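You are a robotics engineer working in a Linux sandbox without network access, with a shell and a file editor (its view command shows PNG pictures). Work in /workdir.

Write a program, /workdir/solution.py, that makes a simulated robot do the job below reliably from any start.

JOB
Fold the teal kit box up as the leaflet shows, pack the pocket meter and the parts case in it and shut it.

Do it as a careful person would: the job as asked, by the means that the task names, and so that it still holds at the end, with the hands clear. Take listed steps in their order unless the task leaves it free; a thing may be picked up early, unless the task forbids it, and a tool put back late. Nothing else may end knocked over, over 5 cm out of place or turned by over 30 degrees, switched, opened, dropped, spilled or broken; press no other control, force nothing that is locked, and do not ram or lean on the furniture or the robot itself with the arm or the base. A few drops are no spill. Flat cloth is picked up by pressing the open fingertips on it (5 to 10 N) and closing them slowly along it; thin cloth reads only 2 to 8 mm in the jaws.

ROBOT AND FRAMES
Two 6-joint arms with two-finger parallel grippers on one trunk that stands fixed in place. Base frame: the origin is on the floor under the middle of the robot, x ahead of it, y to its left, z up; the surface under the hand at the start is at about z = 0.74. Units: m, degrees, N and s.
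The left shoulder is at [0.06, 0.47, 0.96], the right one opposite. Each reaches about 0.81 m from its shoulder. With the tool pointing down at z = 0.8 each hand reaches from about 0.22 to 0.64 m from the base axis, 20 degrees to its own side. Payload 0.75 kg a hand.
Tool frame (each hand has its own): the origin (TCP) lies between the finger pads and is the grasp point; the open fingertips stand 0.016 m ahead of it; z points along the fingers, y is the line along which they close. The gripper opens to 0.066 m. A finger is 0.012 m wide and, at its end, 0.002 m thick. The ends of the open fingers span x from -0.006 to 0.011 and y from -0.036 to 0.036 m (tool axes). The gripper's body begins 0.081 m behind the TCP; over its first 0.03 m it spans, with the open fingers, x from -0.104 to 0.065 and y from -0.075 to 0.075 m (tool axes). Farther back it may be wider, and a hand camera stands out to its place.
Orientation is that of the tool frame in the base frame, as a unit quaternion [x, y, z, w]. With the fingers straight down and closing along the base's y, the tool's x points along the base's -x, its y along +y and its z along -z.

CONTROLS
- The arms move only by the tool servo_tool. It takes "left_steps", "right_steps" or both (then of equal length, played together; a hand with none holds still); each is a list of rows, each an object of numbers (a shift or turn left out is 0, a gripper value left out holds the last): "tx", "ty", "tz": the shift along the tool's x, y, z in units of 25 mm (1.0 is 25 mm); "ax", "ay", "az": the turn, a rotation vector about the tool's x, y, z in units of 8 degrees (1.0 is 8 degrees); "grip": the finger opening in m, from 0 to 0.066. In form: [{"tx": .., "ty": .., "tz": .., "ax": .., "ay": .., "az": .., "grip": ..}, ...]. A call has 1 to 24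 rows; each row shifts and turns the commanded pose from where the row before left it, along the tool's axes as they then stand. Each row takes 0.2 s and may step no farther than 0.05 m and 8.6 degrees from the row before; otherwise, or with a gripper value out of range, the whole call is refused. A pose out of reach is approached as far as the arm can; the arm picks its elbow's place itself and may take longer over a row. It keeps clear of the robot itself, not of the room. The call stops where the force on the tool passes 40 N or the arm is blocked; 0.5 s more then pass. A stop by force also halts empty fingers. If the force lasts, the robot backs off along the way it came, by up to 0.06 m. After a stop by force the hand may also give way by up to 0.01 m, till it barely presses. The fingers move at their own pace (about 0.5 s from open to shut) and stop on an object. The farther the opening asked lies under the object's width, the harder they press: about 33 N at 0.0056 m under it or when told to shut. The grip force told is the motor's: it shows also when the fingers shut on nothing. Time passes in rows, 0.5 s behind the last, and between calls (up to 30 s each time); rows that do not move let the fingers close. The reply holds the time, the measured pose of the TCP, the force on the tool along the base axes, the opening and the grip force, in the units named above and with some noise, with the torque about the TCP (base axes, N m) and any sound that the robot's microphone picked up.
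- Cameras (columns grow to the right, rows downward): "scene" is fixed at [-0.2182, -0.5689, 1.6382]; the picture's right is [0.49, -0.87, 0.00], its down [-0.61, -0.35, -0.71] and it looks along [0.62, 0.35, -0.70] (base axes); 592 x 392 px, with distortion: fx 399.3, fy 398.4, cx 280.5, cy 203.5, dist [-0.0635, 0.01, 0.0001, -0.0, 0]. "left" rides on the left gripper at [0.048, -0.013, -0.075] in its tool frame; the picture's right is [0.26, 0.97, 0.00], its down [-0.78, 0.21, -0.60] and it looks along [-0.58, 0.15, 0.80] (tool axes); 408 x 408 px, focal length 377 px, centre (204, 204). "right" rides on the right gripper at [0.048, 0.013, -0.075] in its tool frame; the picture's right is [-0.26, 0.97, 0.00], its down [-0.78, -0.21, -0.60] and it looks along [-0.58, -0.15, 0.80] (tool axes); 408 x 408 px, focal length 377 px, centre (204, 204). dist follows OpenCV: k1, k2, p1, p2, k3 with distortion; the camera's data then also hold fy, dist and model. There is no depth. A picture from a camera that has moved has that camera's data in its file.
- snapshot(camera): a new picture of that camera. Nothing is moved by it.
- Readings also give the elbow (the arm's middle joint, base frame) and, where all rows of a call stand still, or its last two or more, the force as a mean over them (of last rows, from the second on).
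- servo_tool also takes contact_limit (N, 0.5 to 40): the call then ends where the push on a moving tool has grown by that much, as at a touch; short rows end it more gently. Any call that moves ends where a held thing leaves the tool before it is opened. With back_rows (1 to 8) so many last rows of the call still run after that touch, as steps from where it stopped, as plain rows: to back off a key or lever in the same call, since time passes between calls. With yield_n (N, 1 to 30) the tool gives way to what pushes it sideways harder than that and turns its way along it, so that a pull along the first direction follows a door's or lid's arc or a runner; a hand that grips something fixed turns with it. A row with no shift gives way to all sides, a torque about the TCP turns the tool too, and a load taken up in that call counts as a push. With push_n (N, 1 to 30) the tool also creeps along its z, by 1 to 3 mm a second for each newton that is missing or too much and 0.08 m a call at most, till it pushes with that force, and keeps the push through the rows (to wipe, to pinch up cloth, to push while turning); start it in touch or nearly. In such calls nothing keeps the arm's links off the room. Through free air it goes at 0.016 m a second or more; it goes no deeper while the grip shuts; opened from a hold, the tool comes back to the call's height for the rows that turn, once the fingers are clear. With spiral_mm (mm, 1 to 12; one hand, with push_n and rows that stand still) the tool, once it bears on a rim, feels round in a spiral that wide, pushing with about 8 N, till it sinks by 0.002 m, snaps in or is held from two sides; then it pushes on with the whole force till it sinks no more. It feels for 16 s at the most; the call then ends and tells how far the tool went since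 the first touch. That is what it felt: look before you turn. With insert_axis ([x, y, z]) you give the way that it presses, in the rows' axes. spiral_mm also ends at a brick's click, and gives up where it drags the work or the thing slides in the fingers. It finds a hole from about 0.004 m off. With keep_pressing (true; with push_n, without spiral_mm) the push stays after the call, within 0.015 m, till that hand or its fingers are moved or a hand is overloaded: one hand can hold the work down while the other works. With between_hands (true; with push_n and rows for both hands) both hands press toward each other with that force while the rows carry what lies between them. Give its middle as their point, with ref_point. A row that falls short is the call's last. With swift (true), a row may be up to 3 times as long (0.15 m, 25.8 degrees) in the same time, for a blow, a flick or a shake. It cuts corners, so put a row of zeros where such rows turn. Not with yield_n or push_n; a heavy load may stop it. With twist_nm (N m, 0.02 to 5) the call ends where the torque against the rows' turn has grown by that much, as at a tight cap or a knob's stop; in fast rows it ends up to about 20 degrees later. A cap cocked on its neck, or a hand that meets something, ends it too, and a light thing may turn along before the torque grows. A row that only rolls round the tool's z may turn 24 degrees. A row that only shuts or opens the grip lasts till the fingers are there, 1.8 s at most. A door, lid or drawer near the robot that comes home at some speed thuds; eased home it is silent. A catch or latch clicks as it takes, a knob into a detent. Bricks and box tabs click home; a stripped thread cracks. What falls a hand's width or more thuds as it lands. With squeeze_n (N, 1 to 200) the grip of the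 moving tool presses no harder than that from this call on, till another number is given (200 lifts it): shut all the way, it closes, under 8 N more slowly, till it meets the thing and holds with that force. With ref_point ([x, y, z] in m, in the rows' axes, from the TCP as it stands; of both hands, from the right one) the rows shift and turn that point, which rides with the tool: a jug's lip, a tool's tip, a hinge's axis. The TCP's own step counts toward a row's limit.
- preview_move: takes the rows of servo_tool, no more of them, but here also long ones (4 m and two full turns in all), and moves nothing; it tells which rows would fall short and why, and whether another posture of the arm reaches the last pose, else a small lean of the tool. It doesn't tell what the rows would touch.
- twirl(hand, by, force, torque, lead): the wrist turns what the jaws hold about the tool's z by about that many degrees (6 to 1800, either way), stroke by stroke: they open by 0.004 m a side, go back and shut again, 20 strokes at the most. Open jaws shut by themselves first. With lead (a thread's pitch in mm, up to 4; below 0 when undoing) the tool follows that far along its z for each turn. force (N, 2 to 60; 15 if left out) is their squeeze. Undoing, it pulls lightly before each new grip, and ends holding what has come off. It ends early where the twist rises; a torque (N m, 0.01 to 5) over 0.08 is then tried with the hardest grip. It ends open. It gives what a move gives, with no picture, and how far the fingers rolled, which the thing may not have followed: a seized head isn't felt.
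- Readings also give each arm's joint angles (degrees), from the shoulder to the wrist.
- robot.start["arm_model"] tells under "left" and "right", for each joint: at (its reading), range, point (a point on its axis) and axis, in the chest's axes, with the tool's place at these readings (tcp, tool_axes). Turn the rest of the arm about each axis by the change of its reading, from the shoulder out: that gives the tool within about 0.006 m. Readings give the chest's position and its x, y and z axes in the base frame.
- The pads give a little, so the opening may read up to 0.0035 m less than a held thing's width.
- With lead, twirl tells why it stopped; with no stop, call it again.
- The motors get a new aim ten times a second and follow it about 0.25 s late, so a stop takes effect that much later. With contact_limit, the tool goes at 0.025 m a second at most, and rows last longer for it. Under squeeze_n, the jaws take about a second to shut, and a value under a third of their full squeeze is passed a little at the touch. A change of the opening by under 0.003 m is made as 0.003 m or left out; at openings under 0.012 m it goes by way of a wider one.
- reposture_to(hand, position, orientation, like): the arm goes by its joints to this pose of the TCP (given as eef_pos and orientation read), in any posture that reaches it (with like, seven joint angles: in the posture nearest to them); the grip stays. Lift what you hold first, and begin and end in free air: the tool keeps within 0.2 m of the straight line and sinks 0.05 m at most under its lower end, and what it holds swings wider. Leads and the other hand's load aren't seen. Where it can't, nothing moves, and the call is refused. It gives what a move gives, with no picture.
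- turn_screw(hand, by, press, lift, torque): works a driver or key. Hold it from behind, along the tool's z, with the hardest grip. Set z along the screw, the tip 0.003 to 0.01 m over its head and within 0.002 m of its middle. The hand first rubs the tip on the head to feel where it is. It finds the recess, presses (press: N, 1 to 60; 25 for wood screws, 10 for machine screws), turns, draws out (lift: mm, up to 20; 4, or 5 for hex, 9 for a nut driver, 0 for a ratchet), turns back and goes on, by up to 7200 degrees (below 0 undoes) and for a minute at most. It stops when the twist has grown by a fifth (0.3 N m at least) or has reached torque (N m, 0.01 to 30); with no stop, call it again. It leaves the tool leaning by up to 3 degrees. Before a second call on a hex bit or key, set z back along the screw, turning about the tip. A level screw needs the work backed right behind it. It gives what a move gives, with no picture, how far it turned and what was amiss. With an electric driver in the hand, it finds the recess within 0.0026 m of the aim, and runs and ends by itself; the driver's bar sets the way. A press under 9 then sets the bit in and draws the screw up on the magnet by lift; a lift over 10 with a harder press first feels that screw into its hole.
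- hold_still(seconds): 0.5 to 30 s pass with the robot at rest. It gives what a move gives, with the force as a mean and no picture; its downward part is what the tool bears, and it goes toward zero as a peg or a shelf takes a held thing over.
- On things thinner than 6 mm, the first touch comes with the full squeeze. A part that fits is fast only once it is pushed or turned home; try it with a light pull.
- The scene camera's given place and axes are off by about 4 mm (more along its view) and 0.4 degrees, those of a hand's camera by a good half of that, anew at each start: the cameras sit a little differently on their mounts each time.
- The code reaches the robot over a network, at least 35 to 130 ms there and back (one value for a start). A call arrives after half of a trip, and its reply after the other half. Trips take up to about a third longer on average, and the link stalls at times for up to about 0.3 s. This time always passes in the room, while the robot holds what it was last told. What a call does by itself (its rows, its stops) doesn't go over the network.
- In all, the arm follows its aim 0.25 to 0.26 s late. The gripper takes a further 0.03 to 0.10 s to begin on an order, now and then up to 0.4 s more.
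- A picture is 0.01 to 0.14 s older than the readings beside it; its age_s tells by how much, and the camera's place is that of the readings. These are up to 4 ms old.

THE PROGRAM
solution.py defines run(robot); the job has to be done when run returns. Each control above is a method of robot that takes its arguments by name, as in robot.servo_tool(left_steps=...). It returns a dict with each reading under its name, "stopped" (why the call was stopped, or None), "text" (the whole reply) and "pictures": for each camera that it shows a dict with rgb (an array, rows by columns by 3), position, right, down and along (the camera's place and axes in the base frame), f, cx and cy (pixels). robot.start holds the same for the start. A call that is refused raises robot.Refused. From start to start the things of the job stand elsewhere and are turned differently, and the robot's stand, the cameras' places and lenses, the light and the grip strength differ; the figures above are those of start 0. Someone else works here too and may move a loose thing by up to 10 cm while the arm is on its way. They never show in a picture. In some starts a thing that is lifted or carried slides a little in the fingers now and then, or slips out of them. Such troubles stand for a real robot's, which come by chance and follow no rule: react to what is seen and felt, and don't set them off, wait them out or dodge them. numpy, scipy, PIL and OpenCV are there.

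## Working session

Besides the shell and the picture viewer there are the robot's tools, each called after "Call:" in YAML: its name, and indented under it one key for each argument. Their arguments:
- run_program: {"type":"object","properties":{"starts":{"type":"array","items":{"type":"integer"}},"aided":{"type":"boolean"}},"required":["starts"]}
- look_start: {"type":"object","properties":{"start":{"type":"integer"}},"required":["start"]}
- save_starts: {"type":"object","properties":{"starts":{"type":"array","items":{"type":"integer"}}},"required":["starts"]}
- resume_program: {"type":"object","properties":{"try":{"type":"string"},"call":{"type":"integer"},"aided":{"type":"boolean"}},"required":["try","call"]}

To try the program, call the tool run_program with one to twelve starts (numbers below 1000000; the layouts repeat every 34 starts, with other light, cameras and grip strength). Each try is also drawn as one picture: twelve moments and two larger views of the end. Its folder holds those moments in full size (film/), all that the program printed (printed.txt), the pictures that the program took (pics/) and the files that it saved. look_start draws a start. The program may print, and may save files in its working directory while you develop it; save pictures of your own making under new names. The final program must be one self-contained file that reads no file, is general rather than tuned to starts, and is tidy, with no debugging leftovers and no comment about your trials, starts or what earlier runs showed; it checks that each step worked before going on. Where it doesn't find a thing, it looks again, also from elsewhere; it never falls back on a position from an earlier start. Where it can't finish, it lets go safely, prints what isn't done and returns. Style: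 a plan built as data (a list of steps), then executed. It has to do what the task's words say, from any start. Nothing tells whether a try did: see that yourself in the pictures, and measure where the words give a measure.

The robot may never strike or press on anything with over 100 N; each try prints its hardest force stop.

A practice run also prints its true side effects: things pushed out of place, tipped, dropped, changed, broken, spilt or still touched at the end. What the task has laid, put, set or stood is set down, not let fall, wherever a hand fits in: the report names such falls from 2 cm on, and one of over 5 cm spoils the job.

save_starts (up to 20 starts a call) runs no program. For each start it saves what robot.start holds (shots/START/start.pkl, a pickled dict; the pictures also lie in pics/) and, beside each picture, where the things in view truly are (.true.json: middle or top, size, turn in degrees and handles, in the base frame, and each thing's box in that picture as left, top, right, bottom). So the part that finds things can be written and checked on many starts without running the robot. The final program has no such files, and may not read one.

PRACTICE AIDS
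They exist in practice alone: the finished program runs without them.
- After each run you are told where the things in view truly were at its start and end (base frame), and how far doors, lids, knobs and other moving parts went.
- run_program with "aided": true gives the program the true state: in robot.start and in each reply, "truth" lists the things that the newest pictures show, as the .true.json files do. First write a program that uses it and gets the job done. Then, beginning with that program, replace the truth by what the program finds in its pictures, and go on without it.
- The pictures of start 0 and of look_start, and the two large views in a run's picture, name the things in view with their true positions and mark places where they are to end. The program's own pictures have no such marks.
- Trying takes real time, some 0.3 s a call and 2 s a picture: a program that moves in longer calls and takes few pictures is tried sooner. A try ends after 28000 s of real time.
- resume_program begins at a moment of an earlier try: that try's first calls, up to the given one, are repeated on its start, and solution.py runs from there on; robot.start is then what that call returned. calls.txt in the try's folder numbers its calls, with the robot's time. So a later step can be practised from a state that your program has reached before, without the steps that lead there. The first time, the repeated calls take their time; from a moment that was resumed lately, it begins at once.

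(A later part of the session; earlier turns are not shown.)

Call:
run_program:
  starts: [22,56,90,28,25]
  aided: true

```text
start 22: the program ran to its end; ended at 1203 s after 421 calls; force stops 0; side effects: none; picture: runs/079_start22/film.png
truly, at the start (base frame, m): teal kit box middle [0.378, -0.025, 0.741], turned 174.0 degrees; pocket meter middle [0.336, 0.341, 0.748], turned 86.0 degrees; teal kit box inside top [0.378, -0.027, 0.743], turned 174.0 degrees; parts case middle [0.464, -0.384, 0.748], turned 91.0 degrees; teal kit box right front ear middle [0.28, 0.099, 0.741], turned to -0.0 degrees (shut 90.0, open 0.0); teal kit box back wall middle [0.365, -0.135, 0.741], turned to -0.0 degrees (shut 90.0, open 0.0); teal kit box wall top middle [0.393, 0.113, 0.741], turned to -0.0 degrees (shut 90.0, open 0.0); teal kit box inner wall middle [0.396, 0.141, 0.741], turned to -0.0 degrees (shut 90.0, open 0.0); teal kit box front wall middle [0.39, 0.086, 0.741], turned to -0.0 degrees (shut 90.0, open 0.0); teal kit box right back ear middle [0.255, -0.123, 0.741], turned to 0.0 degrees (shut 90.0, open 0.0); teal kit box lid middle [0.354, -0.241, 0.741], turned to 0.0 degrees (shut 90.0, open 0.0); teal kit box right lid wing middle [0.253, -0.233, 0.741], turned to 0.0 degrees (shut 90.0, open 0.0); teal kit box right side middle [0.267, -0.013, 0.741], turned to 0.0 degrees (shut 90.0, open 0.0); teal kit box left back ear middle [0.476, -0.147, 0.741], turned to 0.0 degrees (shut 90.0, open 0.0); teal kit box left lid wing middle [0.454, -0.255, 0.741], turned to 0.0 degrees (shut 90.0, open 0.0); teal kit box left front ear middle [0.501, 0.075, 0.741], turned to -0.0 degrees (shut 90.0, open 0.0)
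truly, at the end (base frame, m): teal kit box middle [0.372, 0.013, 0.741], turned 179.0 degrees; pocket meter middle [0.372, 0.044, 0.751], turned -91.0 degrees; teal kit box inside top [0.372, 0.011, 0.743], turned 179.0 degrees; parts case middle [0.374, -0.031, 0.751], turned -91.0 degrees; orange pulley middle [0.401, 0.525, 0.762], turned 180.0 degrees; teal kit box wall top middle [0.373, 0.096, 0.791], turned to 89.6 degrees (shut 90.0, open 0.0); teal kit box front wall middle [0.373, 0.1, 0.766], turned to 89.4 degrees (shut 90.0, open 0.0); teal kit box back wall middle [0.372, -0.074, 0.766], turned to 90.3 degrees (shut 90.0, open 0.0); teal kit box right back ear middle [0.312, -0.07, 0.766], turned to 89.8 degrees (shut 90.0, open 0.0); teal kit box left back ear middle [0.431, -0.071, 0.766], turned to 89.8 degrees (shut 90.0, open 0.0); teal kit box lid middle [0.372, 0.008, 0.787], turned to 92.0 degrees (shut 90.0, open 0.0); teal kit box right side middle [0.286, 0.014, 0.766], turned to 89.5 degrees (shut 90.0, open 0.0); teal kit box right lid wing middle [0.29, 0.011, 0.768], turned to 88.0 degrees (shut 90.0, open 0.0); teal kit box left side middle [0.459, 0.012, 0.766], turned to 89.5 degrees (shut 90.0, open 0.0)
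truly, parts that move: teal kit box right front ear turns from 90 (shut) to 0 (open) degrees: -0 at the start, -25.6 to 150.8 on the way, 89.6 at the end; teal kit box back wall turns from 90 (shut) to 0 (open) degrees: -0 at the start, -1.1 to 90.5 on the way, 90.3 at the end; teal kit box wall top turns from 90 (shut) to 0 (open) degrees: -0 at the start, -0.5 to 98.1 on the way, 89.6 at the end; teal kit box inner wall turns from 90 (shut) to 0 (open) degrees: -0 at the start, -0.2 to 109.4 on the way, 89.6 at the end; teal kit box front wall turns from 90 (shut) to 0 (open) degrees: -0 at the start, -3.6 to 90.6 on the way, 89.4 at the end; teal kit box right back ear turns from 90 (shut) to 0 (open) degrees: 0 at the start, -25.5 to 152.6 on the way, 89.8 at the end; teal kit box lid turns from 90 (shut) to 0 (open) degrees: 0 at the start, -0.3 to 92 on the way, 92 at the end; teal kit box right lid wing turns from 90 (shut) to 0 (open) degrees: 0 at the start, 0 to 147.5 on the way, 88 at the end

start 56: the program ran to its end; ended at 1172 s after 410 calls; force stops 0; side effects: none; picture: runs/079_start56/film.png
truly, at the start (base frame, m): teal kit box middle [0.378, -0.025, 0.741], turned 174.0 degrees; pocket meter middle [0.336, 0.341, 0.748], turned 86.0 degrees; teal kit box inside top [0.378, -0.027, 0.743], turned 174.0 degrees; parts case middle [0.464, -0.384, 0.748], turned 91.0 degrees; teal kit box right front ear middle [0.28, 0.099, 0.741], turned to -0.0 degrees (shut 90.0, open 0.0); teal kit box wall top middle [0.393, 0.113, 0.741], turned to -0.0 degrees (shut 90.0, open 0.0); teal kit box inner wall middle [0.396, 0.141, 0.741], turned to -0.0 degrees (shut 90.0, open 0.0); teal kit box front wall middle [0.39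, 0.086, 0.741], turned to -0.0 degrees (shut 90.0, open 0.0); teal kit box lid middle [0.354, -0.241, 0.741], turned to 0.0 degrees (shut 90.0, open 0.0); teal kit box left lid wing middle [0.454, -0.255, 0.741], turned to 0.0 degrees (shut 90.0, open 0.0); teal kit box back wall middle [0.365, -0.135, 0.741], turned to -0.0 degrees (shut 90.0, open 0.0); teal kit box left back ear middle [0.476, -0.147, 0.741], turned to 0.0 degrees (shut 90.0, open 0.0); teal kit box lid flap middle [0.342, -0.342, 0.741], turned to 0.0 degrees (shut 90.0, open 0.0); teal kit box right side middle [0.267, -0.013, 0.741], turned to 0.0 degrees (shut 90.0, open 0.0); teal kit box right lid wing middle [0.253, -0.233, 0.741], turned to 0.0 degrees (shut 90.0, open 0.0); teal kit box left front ear middle [0.501, 0.075, 0.741], turned to -0.0 degrees (shut 90.0, open 0.0)
truly, at the end (base frame, m): teal kit box middle [0.373, 0.02, 0.741], turned -179.0 degrees; pocket meter middle [0.374, 0.05, 0.751], turned -89.0 degrees; teal kit box inside top [0.373, 0.018, 0.743], turned -179.0 degrees; parts case middle [0.375, -0.015, 0.751], turned 91.0 degrees; teal kit box wall top middle [0.372, 0.103, 0.791], turned to 89.9 degrees (shut 90.0, open 0.0); orange pulley middle [0.401, 0.525, 0.762], turned 180.0 degrees; teal kit box front wall middle [0.372, 0.106, 0.766], turned to 89.4 degrees (shut 90.0, open 0.0); pulley rest middle [0.4, 0.525, 0.745], turned -90.0 degrees; teal kit box inner wall middle [0.372, 0.099, 0.766], turned to 89.3 degrees (shut 90.0, open 0.0); teal kit box right back ear middle [0.315, -0.065, 0.766], turned to 90.0 degrees (shut 90.0, open 0.0); teal kit box back wall middle [0.374, -0.067, 0.766], turned to 90.2 degrees (shut 90.0, open 0.0); teal kit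 box left back ear middle [0.434, -0.063, 0.766], turned to 90.0 degrees (shut 90.0, open 0.0); blue thumb nut middle [0.35, 0.61, 0.747], turned -90.0 degrees; teal kit box lid middle [0.373, 0.015, 0.79], turned to 90.2 degrees (shut 90.0, open 0.0); white bearing cap middle [0.439, 0.617, 0.762], turned -90.0 degrees; teal kit box right lid wing middle [0.29, 0.016, 0.771], turned to 87.8 degrees (shut 90.0, open 0.0)
truly, parts that move: teal kit box right front ear turns from 90 (shut) to 0 (open) degrees: -0 at the start, -29.1 to 151.5 on the way, 89.6 at the end; teal kit box wall top turns from 90 (shut) to 0 (open) degrees: -0 at the start, -1.5 to 98.1 on the way, 89.9 at the end; teal kit box inner wall turns from 90 (shut) to 0 (open) degrees: -0 at the start, -1.2 to 109.2 on the way, 89.3 at the end; teal kit box front wall turns from 90 (shut) to 0 (open) degrees: -0 at the start, -0.6 to 90.6 on the way, 89.4 at the end; teal kit box lid turns from 90 (shut) to 0 (open) degrees: 0 at the start, -0.3 to 90.2 on the way, 90.2 at the end; teal kit box left lid wing turns from 90 (shut) to 0 (open) degrees: 0 at the start, 0 to 144 on the way, 87.8 at the end; teal kit box back wall turns from 90 (shut) to 0 (open) degrees: -0 at the start, -0.7 to 90.5 on the way, 90.2 at the end; teal kit box left back ear turns from 90 (shut) to 0 (open) degrees: 0 at the start, -26.1 to 151.3 on the way, 90 at the end

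start 90: the program ran to its end; ended at 1234 s after 426 calls; force stops 0; side effects: none; picture: runs/079_start90/film.png
truly, at the start (base frame, m): teal kit box middle [0.378, -0.025, 0.741], turned 174.0 degrees; pocket meter middle [0.336, 0.341, 0.748], turned 86.0 degrees; teal kit box inside top [0.378, -0.027, 0.743], turned 174.0 degrees; parts case middle [0.464, -0.384, 0.748], turned 91.0 degrees; teal kit box back wall middle [0.365, -0.135, 0.741], turned to -0.0 degrees (shut 90.0, open 0.0); teal kit box right back ear middle [0.255, -0.123, 0.741], turned to 0.0 degrees (shut 90.0, open 0.0); teal kit box lid middle [0.354, -0.241, 0.741], turned to 0.0 degrees (shut 90.0, open 0.0); teal kit box right lid wing middle [0.253, -0.233, 0.741], turned to 0.0 degrees (shut 90.0, open 0.0); teal kit box right side middle [0.267, -0.013, 0.741], turned to 0.0 degrees (shut 90.0, open 0.0); teal kit box left back ear middle [0.476, -0.147, 0.741], turned to 0.0 degrees (shut 90.0, open 0.0); teal kit box left lid wing middle [0.454, -0.255, 0.741], turned to 0.0 degrees (shut 90.0, open 0.0); teal kit box left side middle [0.488, -0.037, 0.741], turned to 0.0 degrees (shut 90.0, open 0.0); teal kit box lid flap middle [0.342, -0.342, 0.741], turned to 0.0 degrees (shut 90.0, open 0.0); teal kit box front wall middle [0.39, 0.086, 0.741], turned to -0.0 degrees (shut 90.0, open 0.0); teal kit box right front ear middle [0.28, 0.099, 0.741], turned to -0.0 degrees (shut 90.0, open 0.0); teal kit box wall top middle [0.393, 0.113, 0.741], turned to -0.0 degrees (shut 90.0, open 0.0)
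truly, at the end (base frame, m): teal kit box middle [0.373, 0.017, 0.741], turned -179.0 degrees; pocket meter middle [0.374, 0.047, 0.751], turned 91.0 degrees; teal kit box inside top [0.373, 0.015, 0.743], turned -179.0 degrees; parts case middle [0.373, -0.024, 0.751], turned -90.0 degrees; teal kit box wall top middle [0.372, 0.101, 0.791], turned to 89.1 degrees (shut 90.0, open 0.0); pulley rest middle [0.4, 0.525, 0.745], turned -90.0 degrees; teal kit box front wall middle [0.372, 0.104, 0.766], turned to 89.4 degrees (shut 90.0, open 0.0); teal kit box right back ear middle [0.315, -0.067, 0.766], turned to 89.9 degrees (shut 90.0, open 0.0); teal kit box back wall middle [0.374, -0.069, 0.766], turned to 90.4 degrees (shut 90.0, open 0.0); teal kit box left back ear middle [0.433, -0.065, 0.766], turned to 89.8 degrees (shut 90.0, open 0.0); teal kit box lid middle [0.373, 0.012, 0.787], turned to 92.0 degrees (shut 90.0, open 0.0); teal kit box right side middle [0.286, 0.016, 0.766], turned to 89.5 degrees (shut 90.0, open 0.0); teal kit box left side middle [0.46, 0.018, 0.766], turned to 89.5 degrees (shut 90.0, open 0.0)
truly, parts that move: teal kit box back wall turns from 90 (shut) to 0 (open) degrees: -0 at the start, -1.2 to 90.5 on the way, 90.4 at the end; teal kit box right back ear turns from 90 (shut) to 0 (open) degrees: 0 at the start, -27.9 to 152.3 on the way, 89.9 at the end; teal kit box lid turns from 90 (shut) to 0 (open) degrees: 0 at the start, -3.5 to 92 on the way, 92 at the end; teal kit box right lid wing turns from 90 (shut) to 0 (open) degrees: 0 at the start, 0 to 146.8 on the way, 87.9 at the end; teal kit box right side turns from 90 (shut) to 0 (open) degrees: 0 at the start, 0 to 146.4 on the way, 89.5 at the end; teal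 kit box left back ear turns from 90 (shut) to 0 (open) degrees: 0 at the start, -27.9 to 149.4 on the way, 89.8 at the end; teal kit box left lid wing turns from 90 (shut) to 0 (open) degrees: 0 at the start, 0 to 145 on the way, 87.9 at the end; teal kit box left side turns from 90 (shut) to 0 (open) degrees: 0 at the start, 0 to 146.5 on the way, 89.5 at the end

start 28: the program ran to its end; ended at 1258 s after 452 calls; force stops 0; side effects: none; picture: runs/079_start28/film.png
truly, at the start (base frame, m): teal kit box middle [0.451, 0.035, 0.741], turned 153.0 degrees; pocket meter middle [0.473, 0.393, 0.748], turned -63.0 degrees; teal kit box inside top [0.45, 0.033, 0.743], turned 153.0 degrees; parts case middle [0.456, -0.332, 0.748], turned -71.0 degrees; teal kit box back wall middle [0.4, -0.064, 0.741], turned to -0.0 degrees (shut 90.0, open 0.0); teal kit box lid middle [0.352, -0.159, 0.741], turned to 0.0 degrees (shut 90.0, open 0.0); teal kit box right lid wing middle [0.26, -0.116, 0.741], turned to 0.0 degrees (shut 90.0, open 0.0); teal kit box right back ear middle [0.301, -0.013, 0.741], turned to 0.0 degrees (shut 90.0, open 0.0); teal kit box right side middle [0.352, 0.085, 0.741], turned to 0.0 degrees (shut 90.0, open 0.0); teal kit box left lid wing middle [0.44, -0.208, 0.741], turned to 0.0 degrees (shut 90.0, open 0.0); teal kit box right front ear middle [0.403, 0.185, 0.741], turned to -0.0 degrees (shut 90.0, open 0.0); teal kit box lid flap middle [0.305, -0.249, 0.741], turned to 0.0 degrees (shut 90.0, open 0.0); teal kit box left back ear middle [0.499, -0.114, 0.741], turned to 0.0 degrees (shut 90.0, open 0.0); teal kit box front wall middle [0.501, 0.134, 0.741], turned to -0.0 degrees (shut 90.0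, open 0.0); teal kit box left side middle [0.55, -0.016, 0.741], turned to 0.0 degrees (shut 90.0, open 0.0); teal kit box wall top middle [0.514, 0.159, 0.741], turned to -0.0 degrees (shut 90.0, open 0.0)
truly, at the end (base frame, m): teal kit box middle [0.368, 0.014, 0.741], turned -179.0 degrees; pocket meter middle [0.367, 0.042, 0.751], turned 91.0 degrees; teal kit box inside top [0.368, 0.013, 0.743], turned -179.0 degrees; parts case middle [0.367, -0.027, 0.751], turned -89.0 degrees; orange pulley middle [0.401, 0.525, 0.762], turned 180.0 degrees; teal kit box wall top middle [0.366, 0.098, 0.791], turned to 90.0 degrees (shut 90.0, open 0.0); pulley rest middle [0.4, 0.525, 0.745], turned -90.0 degrees; teal kit box front wall middle [0.366, 0.101, 0.766], turned to 89.4 degrees (shut 90.0, open 0.0); teal kit box inner wall middle [0.366, 0.094, 0.766], turned to 89.2 degrees (shut 90.0, open 0.0); teal kit box right back ear middle [0.31, -0.07, 0.766], turned to 90.1 degrees (shut 90.0, open 0.0); teal kit box back wall middle [0.37, -0.072, 0.766], turned to 90.4 degrees (shut 90.0, open 0.0); teal kit box left back ear middle [0.429, -0.068, 0.766], turned to 89.9 degrees (shut 90.0, open 0.0); blue thumb nut middle [0.35, 0.61, 0.747], turned -90.0 degrees; white bearing cap middle [0.439, 0.617, 0.762], turned -90.0 degrees; teal kit box lid middle [0.368, 0.01, 0.787], turned to 91.9 degrees (shut 90.0, open 0.0); teal kit box right side middle [0.281, 0.013, 0.766], turned to 89.5 degrees (shut 90.0, open 0.0)
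truly, parts that move: teal kit box back wall turns from 90 (shut) to 0 (open) degrees: -0 at the start, -2.6 to 90.5 on the way, 90.4 at the end; teal kit box lid turns from 90 (shut) to 0 (open) degrees: 0 at the start, -6.4 to 91.9 on the way, 91.9 at the end; teal kit box right lid wing turns from 90 (shut) to 0 (open) degrees: 0 at the start, 0 to 146 on the way, 87.9 at the end; teal kit box right back ear turns from 90 (shut) to 0 (open) degrees: 0 at the start, -26.8 to 151.9 on the way, 90.1 at the end; teal kit box right side turns from 90 (shut) to 0 (open) degrees: 0 at the start, 0 to 145.7 on the way, 89.5 at the end; teal kit box left lid wing turns from 90 (shut) to 0 (open) degrees: 0 at the start, 0 to 145.9 on the way, 87.9 at the end; teal kit box right front ear turns from 90 (shut) to 0 (open) degrees: -0 at the start, -26.8 to 152.7 on the way, 89.6 at the end; teal kit box lid flap turns from 90 (shut) to 0 (open) degrees: 0 at the start, -17.5 to 138.5 on the way, 88.4 at the end

start 25: the program ran to its end; ended at 1246 s after 432 calls; force stops 0; side effects: none; picture: runs/079_start25/film.png
truly, at the start (base frame, m): teal kit box middle [0.29, 0.16, 0.742], turned 173.0 degrees; pocket meter middle [0.382, 0.427, 0.748], turned 102.0 degrees; teal kit box inside top [0.29, 0.159, 0.743], turned 173.0 degrees; parts case middle [0.382, -0.233, 0.748], turned -48.0 degrees; teal kit box lid middle [0.266, -0.055, 0.741], turned to 0.1 degrees (shut 90.0, open 0.0); teal kit box back wall middle [0.278, 0.05, 0.742], turned to -0.1 degrees (shut 90.0, open 0.0); teal kit box left lid wing middle [0.366, -0.07, 0.741], turned to 0.0 degrees (shut 90.0, open 0.0); teal kit box left back ear middle [0.388, 0.038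, 0.742], turned to -0.0 degrees (shut 90.0, open 0.0); teal kit box wall top middle [0.306, 0.299, 0.742], turned to 0.0 degrees (shut 90.0, open 0.0); teal kit box front wall middle [0.303, 0.271, 0.742], turned to 0.0 degrees (shut 90.0, open 0.0); teal kit box inner wall middle [0.309, 0.326, 0.742], turned to 0.0 degrees (shut 90.0, open 0.0); teal kit box lid flap middle [0.254, -0.156, 0.741], turned to -0.0 degrees (shut 90.0, open 0.0); teal kit box left front ear middle [0.414, 0.26, 0.742], turned to 0.0 degrees (shut 90.0, open 0.0); teal kit box left side middle [0.401, 0.148, 0.742], turned to -0.0 degrees (shut 90.0, open 0.0); box leaflet middle [0.631, -0.039, 0.873], turned -80.0 degrees; orange pulley middle [0.301, 0.575, 0.762], turned 180.0 degrees
truly, at the end (base frame, m): teal kit box middle [0.371, 0.018, 0.741], turned -179.0 degrees; pocket meter middle [0.371, 0.048, 0.751], turned 91.0 degrees; teal kit box inside top [0.371, 0.016, 0.743], turned -179.0 degrees; parts case middle [0.372, -0.023, 0.751], turned -89.0 degrees; teal kit box wall top middle [0.37, 0.101, 0.791], turned to 89.8 degrees (shut 90.0, open 0.0); teal kit box front wall middle [0.37, 0.105, 0.766], turned to 89.4 degrees (shut 90.0, open 0.0); teal kit box inner wall middle [0.37, 0.098, 0.766], turned to 89.3 degrees (shut 90.0, open 0.0); orange pulley middle [0.301, 0.575, 0.762], turned 180.0 degrees; pulley rest middle [0.3, 0.575, 0.745], turned -90.0 degrees; teal kit box right back ear middle [0.313, -0.066, 0.766], turned to 89.7 degrees (shut 90.0, open 0.0); teal kit box back wall middle [0.372, -0.069, 0.766], turned to 90.2 degrees (shut 90.0, open 0.0); teal kit box left back ear middle [0.431, -0.065, 0.766], turned to 89.7 degrees (shut 90.0,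 open 0.0); teal kit box lid middle [0.371, 0.013, 0.787], turned to 92.1 degrees (shut 90.0, open 0.0); teal kit box right side middle [0.284, 0.017, 0.766], turned to 89.5 degrees (shut 90.0, open 0.0); teal kit box left side middle [0.458, 0.019, 0.766], turned to 89.5 degrees (shut 90.0, open 0.0); white bearing cap middle [0.339, 0.667, 0.762], turned -90.0 degrees
truly, parts that move: teal kit box lid turns from 90 (shut) to 0 (open) degrees: 0.1 at the start, -0.7 to 92.1 on the way, 92.1 at the end; teal kit box back wall turns from 90 (shut) to 0 (open) degrees: -0.1 at the start, -1.5 to 90.5 on the way, 90.2 at the end; teal kit box left lid wing turns from 90 (shut) to 0 (open) degrees: 0 at the start, 0 to 144.3 on the way, 87.9 at the end; teal kit box left back ear turns from 90 (shut) to 0 (open) degrees: -0 at the start, -30.8 to 149.5 on the way, 89.7 at the end; teal kit box wall top turns from 90 (shut) to 0 (open) degrees: 0 at the start, -0.3 to 98.1 on the way, 89.8 at the end; teal kit box front wall turns from 90 (shut) to 0 (open) degrees: 0 at the start, -1.6 to 90.6 on the way, 89.4 at the end; teal kit box inner wall turns from 90 (shut) to 0 (open) degrees: 0 at the start, 0 to 109.4 on the way, 89.3 at the end; teal kit box lid flap turns from 90 (shut) to 0 (open) degrees: -0 at the start, -18.6 to 136 on the way, 88.1 at the end
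```

```bash
cd /workdir; cat dev/hook.py; ./s 079; for k in 22 56 90; do grep -A8 '^2[3458] #' runs/079_start$k/out.txt | grep -v found | cut -c1-200 | tail -32; echo; done; grep -n 'tuck_lid\|shut_lid' runs/079_start22/verb.txt | cut -c1-260
```

```text
def shut_lid(bot):
    for name, y in BERTHS.items():
        bot.look_for(name); pack(bot, name, y); bot.look_for(name)
    raise Done
PLAN[-1] = PLAN[-1]._replace(act=shut_lid)
== 079_start22
  acts 21:2
  [19] >> #271 stopped in row 24 (left hand): the held thing left the tool; the commanded pose is now the measured one
  [19] >> #274 heard: click, click
  [28] !! The box is folded, packed and shut.
  [28] end #421 1203s real 1474s cpu 93s
== 079_start25
  acts 8:2 11:2 21:2
  [19] >> #289 heard: click, click
  [28] !! The box is folded, packed and shut.
  [28] end #432 1246s real 1677s cpu 95s
== 079_start28
  acts 5:2 8:2 11:3 21:2
  [19] >> #296 stopped in row 24 (left hand): the held thing left the tool; the commanded pose is now the measured one
  [19] >> #306 heard: click, click
  [28] !! The box is folded, packed and shut.
  [28] end #452 1258s real 1687s cpu 96s
== 079_start56
  acts 11:2
  [19] >> #274 heard: click, click
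  [28] !! The box is folded, packed and shut.
  [28] end #410 1172s real 1530s cpu 90s
== 079_start90
  acts 11:2 21:2
  [14] poor track #200 0.78
  [14] poor track #201 0.78
  [19] >> #275 stopped in row 24 (left hand): the held thing left the tool; the commanded pose is now the measured one
  [19] >> #280 heard: click, click
  [28] !! The box is folded, packed and shut.
  [28] end #426 1234s real 1629s cpu 106s
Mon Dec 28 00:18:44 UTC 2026
23 #328 916s fold in the far wing
   act #328
   look #336 0.96 pose [374 15] -0.2 err [2.1 1.9] -0.2 fw=89 wt=92/90 iw=90 bw=30 lid=8 fl=-5 fs=92/90 fwg=88? ffe=89 fbe=91 ns=91/89 nfe=89 nbe=91
24 #336 953s fold in the near wing
   act #336
   look #344 0.97 pose [375 16] -0.3 err [2.0 1.8] -0.3 fw=89 wt=92/90 iw=90 bw=30 lid=8 fl=-8 fs=92/90 fwg=88? ffe=89 fbe=90 ns=91/89 nwg=88? nfe=89 nbe=91
25 #344 990s fold in the flap
   act #344
   look #352 0.96 pose [374 16] -1.2 err [2.8 2.6] -0.2 fw=89 wt=92/90 iw=90 bw=7 lid=13/10 fl=78/80 fs=92/90 fwg=89/87 ffe=89 fbe=90 ns=91/89 nwg=89? nfe=89 nbe=91
26 #352 1022s pack the pocket meter
   look #356 0.94 pose [374 15] -1.1 err [2.6 2.0] -0.1 fw=87/89 wt=92/90 iw=90 bw=7? lid=12/10 fl=78/80 fs=91 fwg=90/87 ffe=89 fbe=90 ns=91/89 nwg=89 nfe=89 nbe=90
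   act #358
   look #373 0.93 pose [374 16] -1.1 err [1.7 1.5] -0.1 fw=87/89 wt=92/90 iw=90 bw=7? lid=12/10 fl=78/80 fs=91 fwg=90/87 ffe=89 fbe=90 ns=91/89 nwg=89 nfe=89 nbe=90
--
28 #399 1110s shut the lid
   look #401 0.88 pose [374 17] -1.1 err [1.5 1.5] -0.1 fw=89 wt=92/90 iw=90 bw=7? lid=11 fl=78/80 fs=92? fwg=90/87 ffe=89 fbe=90? ns=87/89 nwg=86/88 nfe=89 nbe=90
   act #401
   look #404 0.97 pose [374 14] -1.0 err [2.5 -1.3] 0.0 fw=89 wt=92/90 iw=90 bw=7? lid=11 fl=78/80 fs=91 fwg=90/87 ffe=89 fbe=90? ns=90 nwg=86/88 nfe=89 nbe=92
   look #420 0.97 pose [375 16] -0.4 err [2.8 3.3] 0.6 fw=91 wt=92/90 iw=90 bw=90 lid=90/92 fl=90/88 fs=92? fwg=90? ffe=89 fbe=90? ns=87/90 nwg=90/88 nfe=89 nbe=92/90
   !! The box is folded, packed and shut.
end #421 1203s real 1474s cpu 93s

23 #316 884s fold in the far wing
   act #316
   look #324 0.95 pose [373 21] 0.2 err [1.6 1.9] 0.2 fw=89 wt=92/90 iw=90 bw=33 lid=4 fl=-5 fs=91/90 fwg=87? ffe=90 fbe=91 ns=92/90 nfe=90 nbe=91
24 #324 920s fold in the near wing
   act #324
   look #332 0.96 pose [373 21] 0.4 err [1.8 2.5] -0.6 fw=89 wt=92/90 iw=90 bw=32 lid=5/3 fl=-6 fs=91 fwg=88? ffe=90 fbe=90 ns=91/90 nwg=86? nfe=90 nbe=90
25 #332 957s fold in the flap
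   act #332
   look #340 0.97 pose [374 21] 0.4 err [2.0 2.2] -0.6 fw=89 wt=92/90 iw=90 bw=7 lid=8/6 fl=78/81 fs=91/90 fwg=87? ffe=90 fbe=90 ns=91 nwg=88? nfe=90 nbe=90
26 #340 989s pack the pocket meter
   look #344 0.93 pose [374 22] 0.4 err [1.7 3.1] -0.6 fw=87/89 wt=92/90 iw=90 bw=7? lid=8/6 fl=78/81 fs=91 fwg=88/86 ffe=90 fbe=90? ns=91 nwg=88/86 nfe=90 nbe=90
   act #346
   look #361 0.94 pose [373 22] 0.4 err [2.4 3.4] -0.6 fw=87/89 wt=92/90 iw=90 bw=7? lid=8/5 fl=78/81 fs=91 fwg=88/86 ffe=90 fbe=90? ns=91 nwg=88/86 nfe=90 nbe=90
--
28 #388 1078s shut the lid
   look #390 0.88 pose [373 21] 0.5 err [1.7 1.6] -0.5 fw=89 wt=92/90 iw=90 bw=7? lid=8/5 fl=78/81 fs=92? fwg=88? ffe=90 fbe=90? ns=88/90 nwg=85 nfe=90 nbe=89
   act #390
   look #393 0.98 pose [373 19] 0.4 err [2.4 0.4] -0.6 fw=89 wt=92/90 iw=90 bw=7? lid=8/5 fl=78/81 fs=90 fwg=88/86 ffe=90 fbe=90? ns=90 nwg=85 nfe=90 nbe=91
   look #409 0.97 pose [375 23] 0.8 err [1.9 3.1] -0.2 fw=91/89 wt=92/90 iw=90 bw=90 lid=90? fl=90 fs=92? fwg=90? ffe=90 fbe=90? ns=87/90 nwg=90/88 nfe=90 nbe=91
   !! The box is folded, packed and shut.
end #410 1172s real 1530s cpu 90s

23 #332 942s fold in the far wing
   act #332
   look #340 0.95 pose [372 18] 0.2 err [0.6 0.8] 0.2 fw=89 wt=92/90 iw=90 bw=35 fl=-3/-5 fs=91/90 fwg=88? ffe=90 fbe=90 ns=91 nfe=91 nbe=91
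24 #340 978s fold in the near wing
   act #340
   look #348 0.97 pose [372 19] 0.0 err [1.1 0.5] 0.0 fw=89 wt=92/90 iw=90 bw=35 fl=-7 fs=91/90 fwg=88? ffe=90 fbe=89 ns=91/90 nwg=88? nfe=91 nbe=91
25 #348 1015s fold in the flap
   act #348
   look #356 0.97 pose [373 20] 0.2 err [2.0 1.7] 0.2 fw=89 wt=92/90 iw=90 bw=11 lid=4/2 fl=79/81 fs=91/89 fwg=88? ffe=90 fbe=89 ns=91/89 nwg=89? nfe=91 nbe=91
26 #356 1047s pack the pocket meter
   look #360 0.93 pose [372 20] 0.2 err [1.1 2.1] 0.2 fw=87/89 wt=92/90 iw=90 bw=11? lid=4/1 fl=79/81 fs=91 fwg=89/86 ffe=90 fbe=88? ns=91 nwg=89 nfe=91 nbe=90
   act #362
   look #377 0.94 pose [371 21] 0.2 err [0.2 1.9] 0.2 fw=86/89 wt=91/90 iw=90 bw=11? lid=4/1 fl=79/81 fs=91 fwg=89/86 ffe=90 fbe=89? ns=91 nwg=89 nfe=91 nbe=90
--
28 #404 1140s shut the lid
   look #406 0.87 pose [372 19] 0.3 err [1.3 0.0] 0.3 fw=88 wt=92/90 iw=90 bw=11 lid=3/1 fl=79/81 fs=92? fwg=89? ffe=90 fbe=89? ns=88/89 nwg=86 nfe=91 nbe=90
   act #406
   look #409 0.98 pose [372 17] 0.3 err [1.0 -1.5] 0.3 fw=89 wt=92/90 iw=90 bw=11? lid=3/1 fl=79/81 fs=90 fwg=89/86 ffe=90 fbe=89? ns=90 nwg=86 nfe=91 nbe=92
   look #425 0.98 pose [375 20] 0.8 err [1.7 2.8] -0.2 fw=91/89 wt=92/89 iw=90 bw=90 lid=90/92 fl=90/88 fs=92? fwg=90? ffe=90 fbe=89? ns=87/90 nwg=90/88 nfe=91 nbe=92/90
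   !! The box is folded, packed and shut.
end #426 1234s real 1629s cpu 106s

431:#410 1142s shut_lid/tuck_lid r tip [-3.9 9.9 94.4] err [-3.9 2.2 -0.5] F [-8 -10 6] w0.0 q [50 35 95 62 28 88] | [ 0.371  0.014 -1.   ] fw=89 wt=90 iw=90 bw=90 lid=66 fl=80 fs=90 fwg=88 ffe=90 ns=89 nwg=88 nfe=90
432:#410 1142s shut_lid/tuck_lid l tip [1.3 93.9 40.1] err [1.3 0.9 2.1] F [-5 2 1] w66.0 q [-33 33 113 -82 38 -50] | [ 0.371  0.014 -1.   ] fw=89 wt=90 iw=90 bw=90 lid=66 fl=80 fs=90 fwg=88 ffe=90 ns=89 nwg=88 nfe=90
433:#411 1146s shut_lid/tuck_lid l tip [-0.1 73.1 57.5] err [-0.1 0.1 -3.5] F [-10 12 0] w66.0 q [-41 30 104 -42 35 -96] | [ 0.371  0.014 -1.   ] fw=89 wt=90 iw=90 bw=90 lid=66 fl=102 fs=90 fwg=88 ffe=90 ns=89 nwg=88 nfe=90
434:#412 1149s shut_lid/tuck_lid l tip [1.8 80.0 60.4] err [1.8 -0.0 0.4] F [6 -4 -2] w66.0 q [-38 29 107 -55 34 -81] | [ 0.372  0.013 -1.   ] fw=89 wt=90 iw=90 bw=87 lid=87 fl=92 fs=90 fwg=88 ffe=90 ns=89 nwg=88 nfe=90
435:#412 1149s shut_lid/tuck_lid r tip [-2.2 15.2 65.2] err [-2.2 -0.6 -4.9] F [-7 -11 6] w0.0 q [50 39 93 67 26 83] | [ 0.372  0.013 -1.   ] fw=89 wt=90 iw=90 bw=87 lid=87 fl=92 fs=90 fwg=88 ffe=90 ns=89 nwg=88 nfe=90
436:#413 1152s tuck_lid/move l tip [1.4 126.8 99.4] err [1.4 1.8 -0.6] F [11 -7 -6] w66.0 q [-33 20 113 -51 40 -81] | [ 0.372  0.013 -1.   ] fw=89 wt=90 iw=90 bw=87 lid=88 fl=90 fs=90 fwg=88 ns=89 nwg=88 nfe=90 nbe=89
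437:#414 1154s act/shut_lid r tip [-3.7 25.7 52.1] err [-3.7 -1.7 -5.1] F [-6 -9 8] w0.0 q [51 42 91 68 25 83] | [ 0.372  0.013 -1.   ] fw=89 wt=90 iw=90 bw=90 lid=91 fl=89 fs=90 fwg=88 ffe=90 ns=89 nwg=88 nfe=90
438:#416 1186s shut_lid/rise r tip [-1.8 28.3 152.7] err [-1.8 0.8 -4.5] F [-1 0 -9] w0.0 q [51 31 88 46 32 108] | [ 0.372  0.013 -1.   ] fw=89 wt=90 iw=90 bw=90 lid=92 fl=88 fs=90 fwg=88 ffe=90 ns=90 nwg=88 nfe=90
```

```bash
cd /workdir; cat src/d_eyes.py src/e_find.py; cat runs/078_start22/pics/428_right.json | head -c 900
```

```text
# ---------------------------------------------------------------- pictures
# A hand's error: 6 joint offsets, a shift of the whole arm, and the shift and turn of its camera's mount.

ERROR_SIGMA = np.r_[0.8, 0.7, 0.7, 2.5, 1.5, 3.0, [0.002] * 3, [0.0004] * 3, [0.3] * 3]
MOUNT = slice(9, 12)
SLACK_SIGMA = np.r_[[0.0007] * 3, [0.2] * 3]        # what the error model leaves open in one posture
TEAL_CHROMA = 0.31
# Outlines (x, z in mm) of the finger beside the camera and of the one opposite.
FINGERS = {1: np.array([(-2.7, -8), (-0.6, 15.0), (9.4, 14.6), (16.5, -5)]),
           -1: np.array([(-6.2, -8), (-1.2, 15.8), (8.7, 15.9), (15.3, -5)])}
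Camera = namedtuple('Camera', 'eye axes')
Matches = namedtuple('Matches', 'samples lift pixels normals')


def true_tool(hand, q, error):
    """Where the fingers' ends really are at these readings, and the tool's axes."""
    chain = forward(hand, q + error[:6])
    return chain.tcp + error[6:9] + chain.axes @ TIP, chain.axes


def camera_of(data):
    axes = Rotation.from_matrix(np.array([data['right'], data['down'], data['along']]).T).as_matrix()
    return Camera(np.array(data['position'], float), axes)


def sample(image, pixels, outside=np.nan, order=1):
    return map_coordinates(image, [pixels[..., 1], pixels[..., 0]], order=order, cval=outside, output=float)


def steepest_fall(image, pixels, normals, reach):
    """The place along each normal where the image falls most, and by how much."""
    steps = np.arange(-reach - 1, reach + 1.1, 0.5)
    profile = sample(image, pixels[:, None] + normals[:, None] * steps[:, None])
    fall, steps = np.nan_to_num(profile[:, :-4] - profile[:, 4:]), steps[2:-2]
    best = np.clip((fall * (1 - 0.4 * (steps / reach) ** 2)).argmax(1), 1, len(steps) - 2)
    before, peak, after = (fall[np.arange(len(best)), best + k] for k in (-1, 0, 1))
    offset = steps[best] + 0.25 * np.clip((before - after) / np.minimum(before - 2 * peak + after, -1e-6), -2, 2)
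    return pixels + normals * offset[:, None], peak


def chroma(rgb):
    """Green against red, and blue against green."""
    red, green, blue = np.moveaxis(rgb, -1, 0)
    return (green - red) / (green + red + 10), (blue - green) / (blue + green + 10)


class Picture:
    """A picture as maps of the job's colours, with its camera; whites collects that camera's colour of grey things."""

    def __init__(self, data, whites, hand=None, q=None, width=0.066):
        self.hand, self.q = hand, q
        self.focal = np.array([data['f'], data.get('fy', data['f'])])
        self.middle = np.array([data['cx'], data['cy']]) - 0.5
        self.distortion = data.get('dist', (0, 0))[:2]
        self.camera = camera_of(data)
        rgb = cv2.GaussianBlur(data['rgb'].astype(np.float32), (0, 0), 0.6) + 0.5
        if hand:
            chain = forward(hand, q)
            self.mount = Camera((self.camera.eye - chain.tcp) @ chain.axes - TIP, chain.axes.T @ self.camera.axes)
            top = round(209 - 1500 * width)             # the black finger sinks in the picture as it shuts
            grey = rgb[top:top + 25, ::SIDE[hand]][:, :30]
            dark = 1.7 * np.median(grey)
        else:
            grey, dark = rgb, 0.45 * np.median(rgb)
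        white = np.median(grey / grey[..., 1:2], axis=(0, 1))
        neutral = (np.hypot(*chroma(rgb / white)) < 0.12) & (rgb.mean(2) > dark) & (rgb.max(2) < 250)
        if neutral.sum() > 8000:
            white = np.median(rgb[neutral] / rgb[neutral][:, 1:2], axis=0)
            whites.append(white)
        rgb /= np.median(whites, axis=0) if len(whites) > 2 else white
        self.light = rgb.max(2) / dark
        self.green, self.blue = chroma(rgb)
        self.teal = self.green / TEAL_CHROMA
        is_teal = np.clip(2.5 * self.teal - 0.75, 0, 1) * (abs(self.blue - 0.02) < 0.1)
        shade = 0.56 * np.median(self.light[is_teal > 0.9]) if (is_teal > 0.9).sum() > 3000 else 1
        black = ((self.light < max(1, shade)) & (self.teal < 0.45)).astype(np.uint8)
        size = 15 if hand else 7            # narrower dark strips are cut edges and their shadows
        robot = black & cv2.dilate(cv2.erode(black, np.ones((size, size))), np.ones((3 * size, 3 * size)))
        self.clear = 1 - cv2.dilate(robot, np.ones((9, 9) if hand else (3, 3)))
        self.votes = (is_teal - 0.5) * self.clear

    def placed(self, error, slack=np.zeros(6)):
        """The hand's camera, given that hand's error."""
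        tip, axes = true_tool(self.hand, self.q, error)
        axes = turn(slack[3:]) @ axes @ turn(error[12:])
        return Camera(tip + slack[:3] + axes @ (self.mount.eye + error[MOUNT]), axes @ self.mount.axes)

    def project(self, points, camera=None):
        eye, axes = camera or self.camera
        local = (points - eye) @ axes
        flat = local[..., :2] / np.maximum(local[..., 2:], 1e-3)
        square = np.minimum((flat ** 2).sum(-1, keepdims=True), 2)
        return flat * (1 + self.distortion[0] * square + self.distortion[1] * square ** 2) * self.focal + self.middle

    def sights(self, spacing):
        """Lines of sight, in the camera's axes, through a grid of pixels, and their votes for teal."""
        pixels = np.mgrid[4:self.votes.shape[1]:spacing, 4:self.votes.shape[0]:spacing].reshape(2, -1).T
        return np.c_[(pixels - self.middle) / self.focal, np.ones(len(pixels))], self.votes[pixels[:, 1], pixels[:, 0]]

    def from_above(self, image, xs, ys, z):
        """A map of the picture laid out on a level plane, with rows along x and columns along y."""
        grid = np.stack([*np.meshgrid(xs, ys, indexing='ij'), np.full((len(xs), len(ys)), z)], -1)
        return sample(image, self.project(grid), 0)

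    def normals(self, points, outward, along, camera):
        """Pixels of edge points and the edge's outward normals in the picture."""
        pixels = self.project(points, camera)
        tangent = unit(self.project(points + along * 0.001, camera) - pixels + 1e-9)
        normal = self.project(points + outward * 0.001, camera) - pixels
        return pixels, unit(normal - tangent * (normal * tangent).sum(1)[:, None] + 1e-9)

    def edges(self, card, camera, reach):
        """The card's edges in view: their matches within reach, and which of them were found."""
        samples, lift = card.visible_edges(camera.eye)
        panels, outward = EDGE_PANEL[samples], EDGE_NORMAL[samples]
        pixels, normals = self.normals(card.points(panels, EDGE_POINT[samples], lift), card.vectors(panels, outward),
                                       card.vectors(panels, outward[:, ::-1] * (1, -1)), camera)
        shown = sample(self.clear, pixels, 0, 0) > 0
        pixels, fall = steepest_fall(self.teal, pixels[shown], normals[shown], reach)
        found = (fall > 0.22) & (sample(self.clear, pixels, 0, 0) > 0)
        return Matches(samples[shown], lift[shown], pixels, normals[shown]), found

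    def misfit(self, card, camera, matches):
        points = card.points(EDGE_PANEL[matches.samples], EDGE_POINT[matches.samples], matches.lift)
        return ((self.project(points, camera) - matches.pixels) * matches.normals).sum(1)

    def mount_shift(self, width):
        """The shift of the camera on its mount, from where the picture shows the open fingers."""
        points, outward, along = [], [], []
        for side, outline in FINGERS.items():
            for start, end in zip(outline, outline[1:]):
                way = unit(end - start)
                for x, z in np.linspace(start + way, end - way, 12) / 1000:
                    points.append((x, -side * SIDE[self.hand] * width / 2, z))
                    along.append((way[0], 0, way[1]))
                    outward.append((-way[1], 0, way[0]))
        points, shift = np.array(points) - TIP, np.zeros(3)
        darkness = -np.clip(self.light, 0, 1.6)

        def camera(moved):
            return Camera(self.mount.eye + moved, self.mount.axes)

        for reach in (32, 20, 10, 5, 3):
            pixels, normals = self.normals(points, np.array(outward), np.array(along), camera(shift))
            pixels, fall = steepest_fall(darkness, pixels, normals, reach)
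            shift = solve(lambda s: ((self.project(points, camera(s)) - pixels) * normals).sum(1)[fall > 0.2],
                          shift, np.zeros(3), np.full(3, 0.003), reach / 4)
        return shift


# ---------------------------------------------------------------- finding things

Item = namedtuple('Item', 'half_size radius colour')
ITEMS = {'pocket meter': Item(np.array([0.026, 0.049]), 0.005, lambda p: (p.blue < -0.25) & (abs(p.green) < 0.17)),
         'parts case': Item(np.array([0.0255, 0.0465]), 0.002, lambda p: (p.blue > 0.14) & (p.green < -0.07))}
ITEM_HEIGHT = 0.017
Sighting = namedtuple('Sighting', 'card share')         # the share of the card's edges in view that were found


def only(matches, chosen):
    return Matches(*(field[chosen] for field in matches))


def hanging_on(names):
    """Which panels move when these creases bend."""
    moved = set(names)
    for name, panel in PANELS.items():
        if panel.parent in moved:
            moved.add(name)
    return np.array([name in moved for name in NAMES])


def silhouette(card, eye):
    """Points that must look teal from the eye and points just around them that must not, with their signs."""
    faces = card.visible_faces(eye)[0][::3]
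    samples, lift = card.visible_edges(eye)
    ring = card.points(EDGE_PANEL[samples], EDGE_POINT[samples] + EDGE_NORMAL[samples] * 12, lift)[::2]
    ring = ring[np.isinf(card.behind(eye, ring, -1))]
    return np.r_[faces, ring], np.r_[np.ones(len(faces)), -np.ones(len(ring))]


def search_card(card, pictures, span, yaw_span, step):
    """The card moved to where its silhouette fits the pictures best, and the share of points that agree."""
    shifts = np.mgrid[-span:span + 1e-6:step, -span:span + 1e-6:step, 0:1].reshape(3, -1).T
    yaws = np.arange(-yaw_span, yaw_span + 1e-6, step * 300)
    scores, count = np.zeros((len(yaws), len(shifts))), 0
    for picture in pictures:
        points, signs = silhouette(card, picture.camera.eye)
        count += len(signs)
        for i, yaw in enumerate(yaws):
            moved = (points - card.centre) @ rot_z(yaw).T + card.centre + shifts[:, None]
            scores[i] += sample(picture.votes, picture.project(moved), 0, 0) @ signs
    i, k = np.unravel_index(scores.argmax(), scores.shape)
    return card.placed(card.state[:3] + (*shifts[k, :2], yaws[i])), 2 * scores[i, k] / max(count, 1)


def register(picture, card):
    """Matches of the card's edges in a picture whose camera may be some degrees off, or None."""
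    eye, axes = picture.camera
    sights, votes = picture.sights(14)
    origin = (eye - card.at(0, 0, 3)) @ card.axes * 1000

    def covered(swivel):
        rays = sights @ (card.axes.T @ axes @ turn(swivel)).T
        return votes @ on_blank(origin[:2] - rays[:, :2] * origin[2] / np.minimum(rays[:, 2:], -0.01))

    shift = np.r_[0, 0, 0, max(np.mgrid[-9:9.1:1.5, -9:9.1:1.5, -9:9.1:3].reshape(3, -1).T, key=covered)]

    def camera(x):
        return Camera(eye + x[:3], axes @ turn(x[3:]))

    for reach in (16, 12, 8, 5, 3, 2):
        matches, found = picture.edges(card, camera(shift), reach)
        matches = only(matches, found)
        shift = solve(lambda x: picture.misfit(card, camera(x), matches), shift, np.zeros(6),
                      np.r_[[0.02] * 3, [6] * 3], reach / 4)
    return matches if found.sum() > max(50, 0.6 * len(found)) else None


def calibrate(views, card, mounts):
    """Both hands' errors and the card's place from (picture, matches) pairs, and each picture's misfit (up to 1 is good)."""
    size = len(ERROR_SIGMA)
    errors = np.zeros((2, size))
    errors[:, MOUNT] = [mounts[hand] for hand in HANDS]
    mean = np.r_[card.state[:3], errors.ravel(), np.zeros(6 * len(views))]
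    sigma = np.r_[0.02, 0.02, 3, ERROR_SIGMA, ERROR_SIGMA, np.tile(SLACK_SIGMA, len(views))]

    def unpack(x):
        return card.placed(x[:3]), dict(zip(HANDS, x[3:3 + 2 * size].reshape(2, -1))), x[3 + 2 * size:].reshape(-1, 6)

    def misfits(x):
        placed, errors, slacks = unpack(x)
        return [picture.misfit(placed, picture.placed(errors[picture.hand], slack), matches)
                for (picture, matches), slack in zip(views, slacks)]

    x = mean
    for scale in (20, 5, 1.5, 1):
        x = solve(lambda x: np.concatenate(misfits(x)), x, mean, sigma, scale, 1)
    placed, errors, slacks = unpack(x)
    return placed, errors, np.array([max(np.median(abs(misfit)) / 0.6, max(abs(slack / SLACK_SIGMA)) / 4)
                                     for misfit, slack in zip(misfits(x), slacks)])


def fit_card(picture, error, card, sigma, reaches, ignore=None):
    """The card's state fitted to the edges in a hand's picture; the picture's camera is refined with it."""
    size = len(card.state)
    x = mean = np.r_[card.state, np.zeros(6)]
    for reach in reaches:
        matches, found = picture.edges(Card(x[:size]), picture.placed(error, x[size:]), reach)
        if ignore is not None:
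            kept = ~ignore[EDGE_PANEL[matches.samples]]
            matches, found = only(matches, kept), found[kept]
        good = only(matches, found)
        x = solve(lambda x: picture.misfit(Card(x[:size]), picture.placed(error, x[size:]), good),
                  x, mean, np.r_[sigma, SLACK_SIGMA], max(1, reach / 4), 1)
    card, picture.camera = Card(x[:size]), picture.placed(error, x[size:])
    found &= abs(picture.misfit(card, picture.camera, matches)) < 1.5
    return Sighting(card, found.sum() / max(len(found), 75))


def likeness(picture, card, ignore):
    """How well the card explains the picture: by the edges that are found and by the teal that it covers."""
    matches, found = picture.edges(card, picture.camera, 3)
    (eye, axes), (sights, votes) = picture.camera, picture.sights(11)
    covered = np.isfinite(card.behind(eye, eye + sights @ axes.T, -1))
    return (found - 0.5)[~ignore[EDGE_PANEL[matches.samples]]].sum() + 1.5 * votes @ covered


def track(picture, error, card, scans):
    """The card in a hand's picture.  Each scan lists alternative angles of some creases that may have moved."""
    def fit(start, loose, reaches, ignore=None, others=0.0):
        creases = [8 if name in loose else 0 if name == 'base' or name.startswith('tab') else others for name in NAMES]
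        return fit_card(picture, error, start, np.r_[0.01, 0.01, 3, creases], reaches, ignore)

    moving = [{name for angles in scan for name in angles} for scan in scans]
    card = fit(card, (), (16, 10, 6), hanging_on(set().union(*moving))).card
    for k, scan in enumerate(scans):
        later = hanging_on(set().union(*moving[k + 1:]))
        likely = sorted((card.bent(angles) for angles in scan), key=lambda c: -likeness(picture, c, later))[:3]
        fits = []
        for start in [card] + likely:
            fitted = fit(start, moving[k], (9, 5, 3), later).card
            fits.append((likeness(picture, fitted, later) + 5 * (start is card), fitted))
        card = max(fits, key=lambda entry: entry[0])[1]
    return fit(card, set().union(*moving), (6, 4, 3, 2), others=1.5)


def item_blobs(picture, name):
    """Patches of an item's colour on the table, the most alike in size first: their poses and outlines."""
    xs, ys = np.arange(0.15, 0.75, 0.002), np.arange(-0.7, 0.7, 0.002)
    colour = (ITEMS[name].colour(picture) & (picture.light > 0.7)).astype(np.float32)
    mask = (picture.from_above(colour, xs, ys, TABLE + ITEM_HEIGHT) > 0.3).astype(np.uint8)
    blobs = []
    for contour in cv2.findContours(cv2.dilate(mask, np.ones((5, 5))), cv2.RETR_EXTERNAL, cv2.CHAIN_APPROX_NONE)[0]:
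        corners = cv2.boxPoints(cv2.minAreaRect(contour))[:, ::-1] * 0.002 + (xs[0], ys[0])
        short, long = sorted(np.diff(corners[:3], axis=0), key=np.linalg.norm)
        size = np.linalg.norm([short, long], axis=1) - 0.008
        if size[1] > 0.03:
            pose = np.r_[corners.mean(0), np.degrees(np.arctan2(-long[0], long[1]))]
            blobs.append((abs(size - 2 * ITEMS[name].half_size).sum(), pose, corners))
    return [blob[1:] for blob in sorted(blobs, key=lambda blob: blob[0])]


def item_points(name, pose, margin=0.0):
    """Points round an item's rounded corners, at its foot and at its top."""
    half, radius, _ = ITEMS[name]
    ways = polar(np.arange(11.25, 360, 22.5)).T
    outline = (np.sign(ways) * (half - radius) + ways * (radius + margin)) @ rot_z(pose[2])[:2, :2].T + pose[:2]
    return np.array([(*point, TABLE + z) for z in (0.004, ITEM_HEIGHT) for point in outline])


def item_pixels(picture, name, span=0):
    """Pixels of an item's colour in patches of more than some span, which leaves out print on the mat."""
    mask = cv2.medianBlur((ITEMS[name].colour(picture) & (picture.light > 0.7)).astype(np.uint8), 3)
    _, patches, boxes, _ = cv2.connectedComponentsWithStats(cv2.dilate(mask, np.ones((5, 5))))
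    return np.argwhere(mask & (boxes[:, 2:4].max(1) > span)[patches])[:, ::-1]


def lies_at(picture, name, pose, slack, height=0.0):
    """Whether an item's colour keeps to its outline at a pose and reaches those of its corners that are in view."""
    def outline(margin):
        return picture.project(item_points(name, pose, margin) + UP * height)

    ways, coloured = polar(np.arange(0, 360, 10)), item_pixels(picture, name)
    inside, near = ((coloured @ ways <= (outline(margin) @ ways).max(0)).all(1).sum() for margin in (slack, slack + 0.025))
    if inside < max(300, 0.8 * near):
        return False
    corners = outline(0)[17::4]
    leeway = np.linalg.norm(outline(slack + 0.003)[17::4] - corners, axis=1)
    return not any((cKDTree(coloured).query(corners)[0] > 1.3 * leeway) & (sample(picture.clear, corners, 0, 0) > 0))


def fit_item(picture, name):
    """An item's x, y and yaw (of its short side) if the picture shows all of it, else None."""
    ways = polar(np.arange(0, 360, 10))
    for (pose, corners), span in product(item_blobs(picture, name)[:3], (50, 0)):
        coloured = item_pixels(picture, name, span)
        border = picture.project(np.c_[corners, np.full(4, TABLE + ITEM_HEIGHT)])
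        starts, _, normals = sides_of(border)
        own = coloured[((starts * normals).sum(1) - coloured @ normals.T).min(1) > 0]
        if len(own) < 100:
            continue
        extent = (own @ ways).max(0) + 0.5

        def misfit(x):
            return (picture.project(item_points(name, x)) @ ways).max(0) - extent

        pose = solve(misfit, pose, pose, np.array([0.02, 0.02, 20]), 2, 4)
        if np.percentile(abs(misfit(pose)), 80) * np.linalg.norm(picture.camera.eye - (*pose[:2], TABLE)) / picture.focal[0] < 0.0035:
            return pose
    return None


{"position": [0.3906, -0.2978, 1.0847], "right": [0.2655, 0.9213, 0.284], "down": [0.9637, -0.2617, -0.0518], "along": [0.0266, 0.2874, -0.9574], "f": 377.1, "cx": 204.0, "cy": 204.0, "age_s": 0.052}
```

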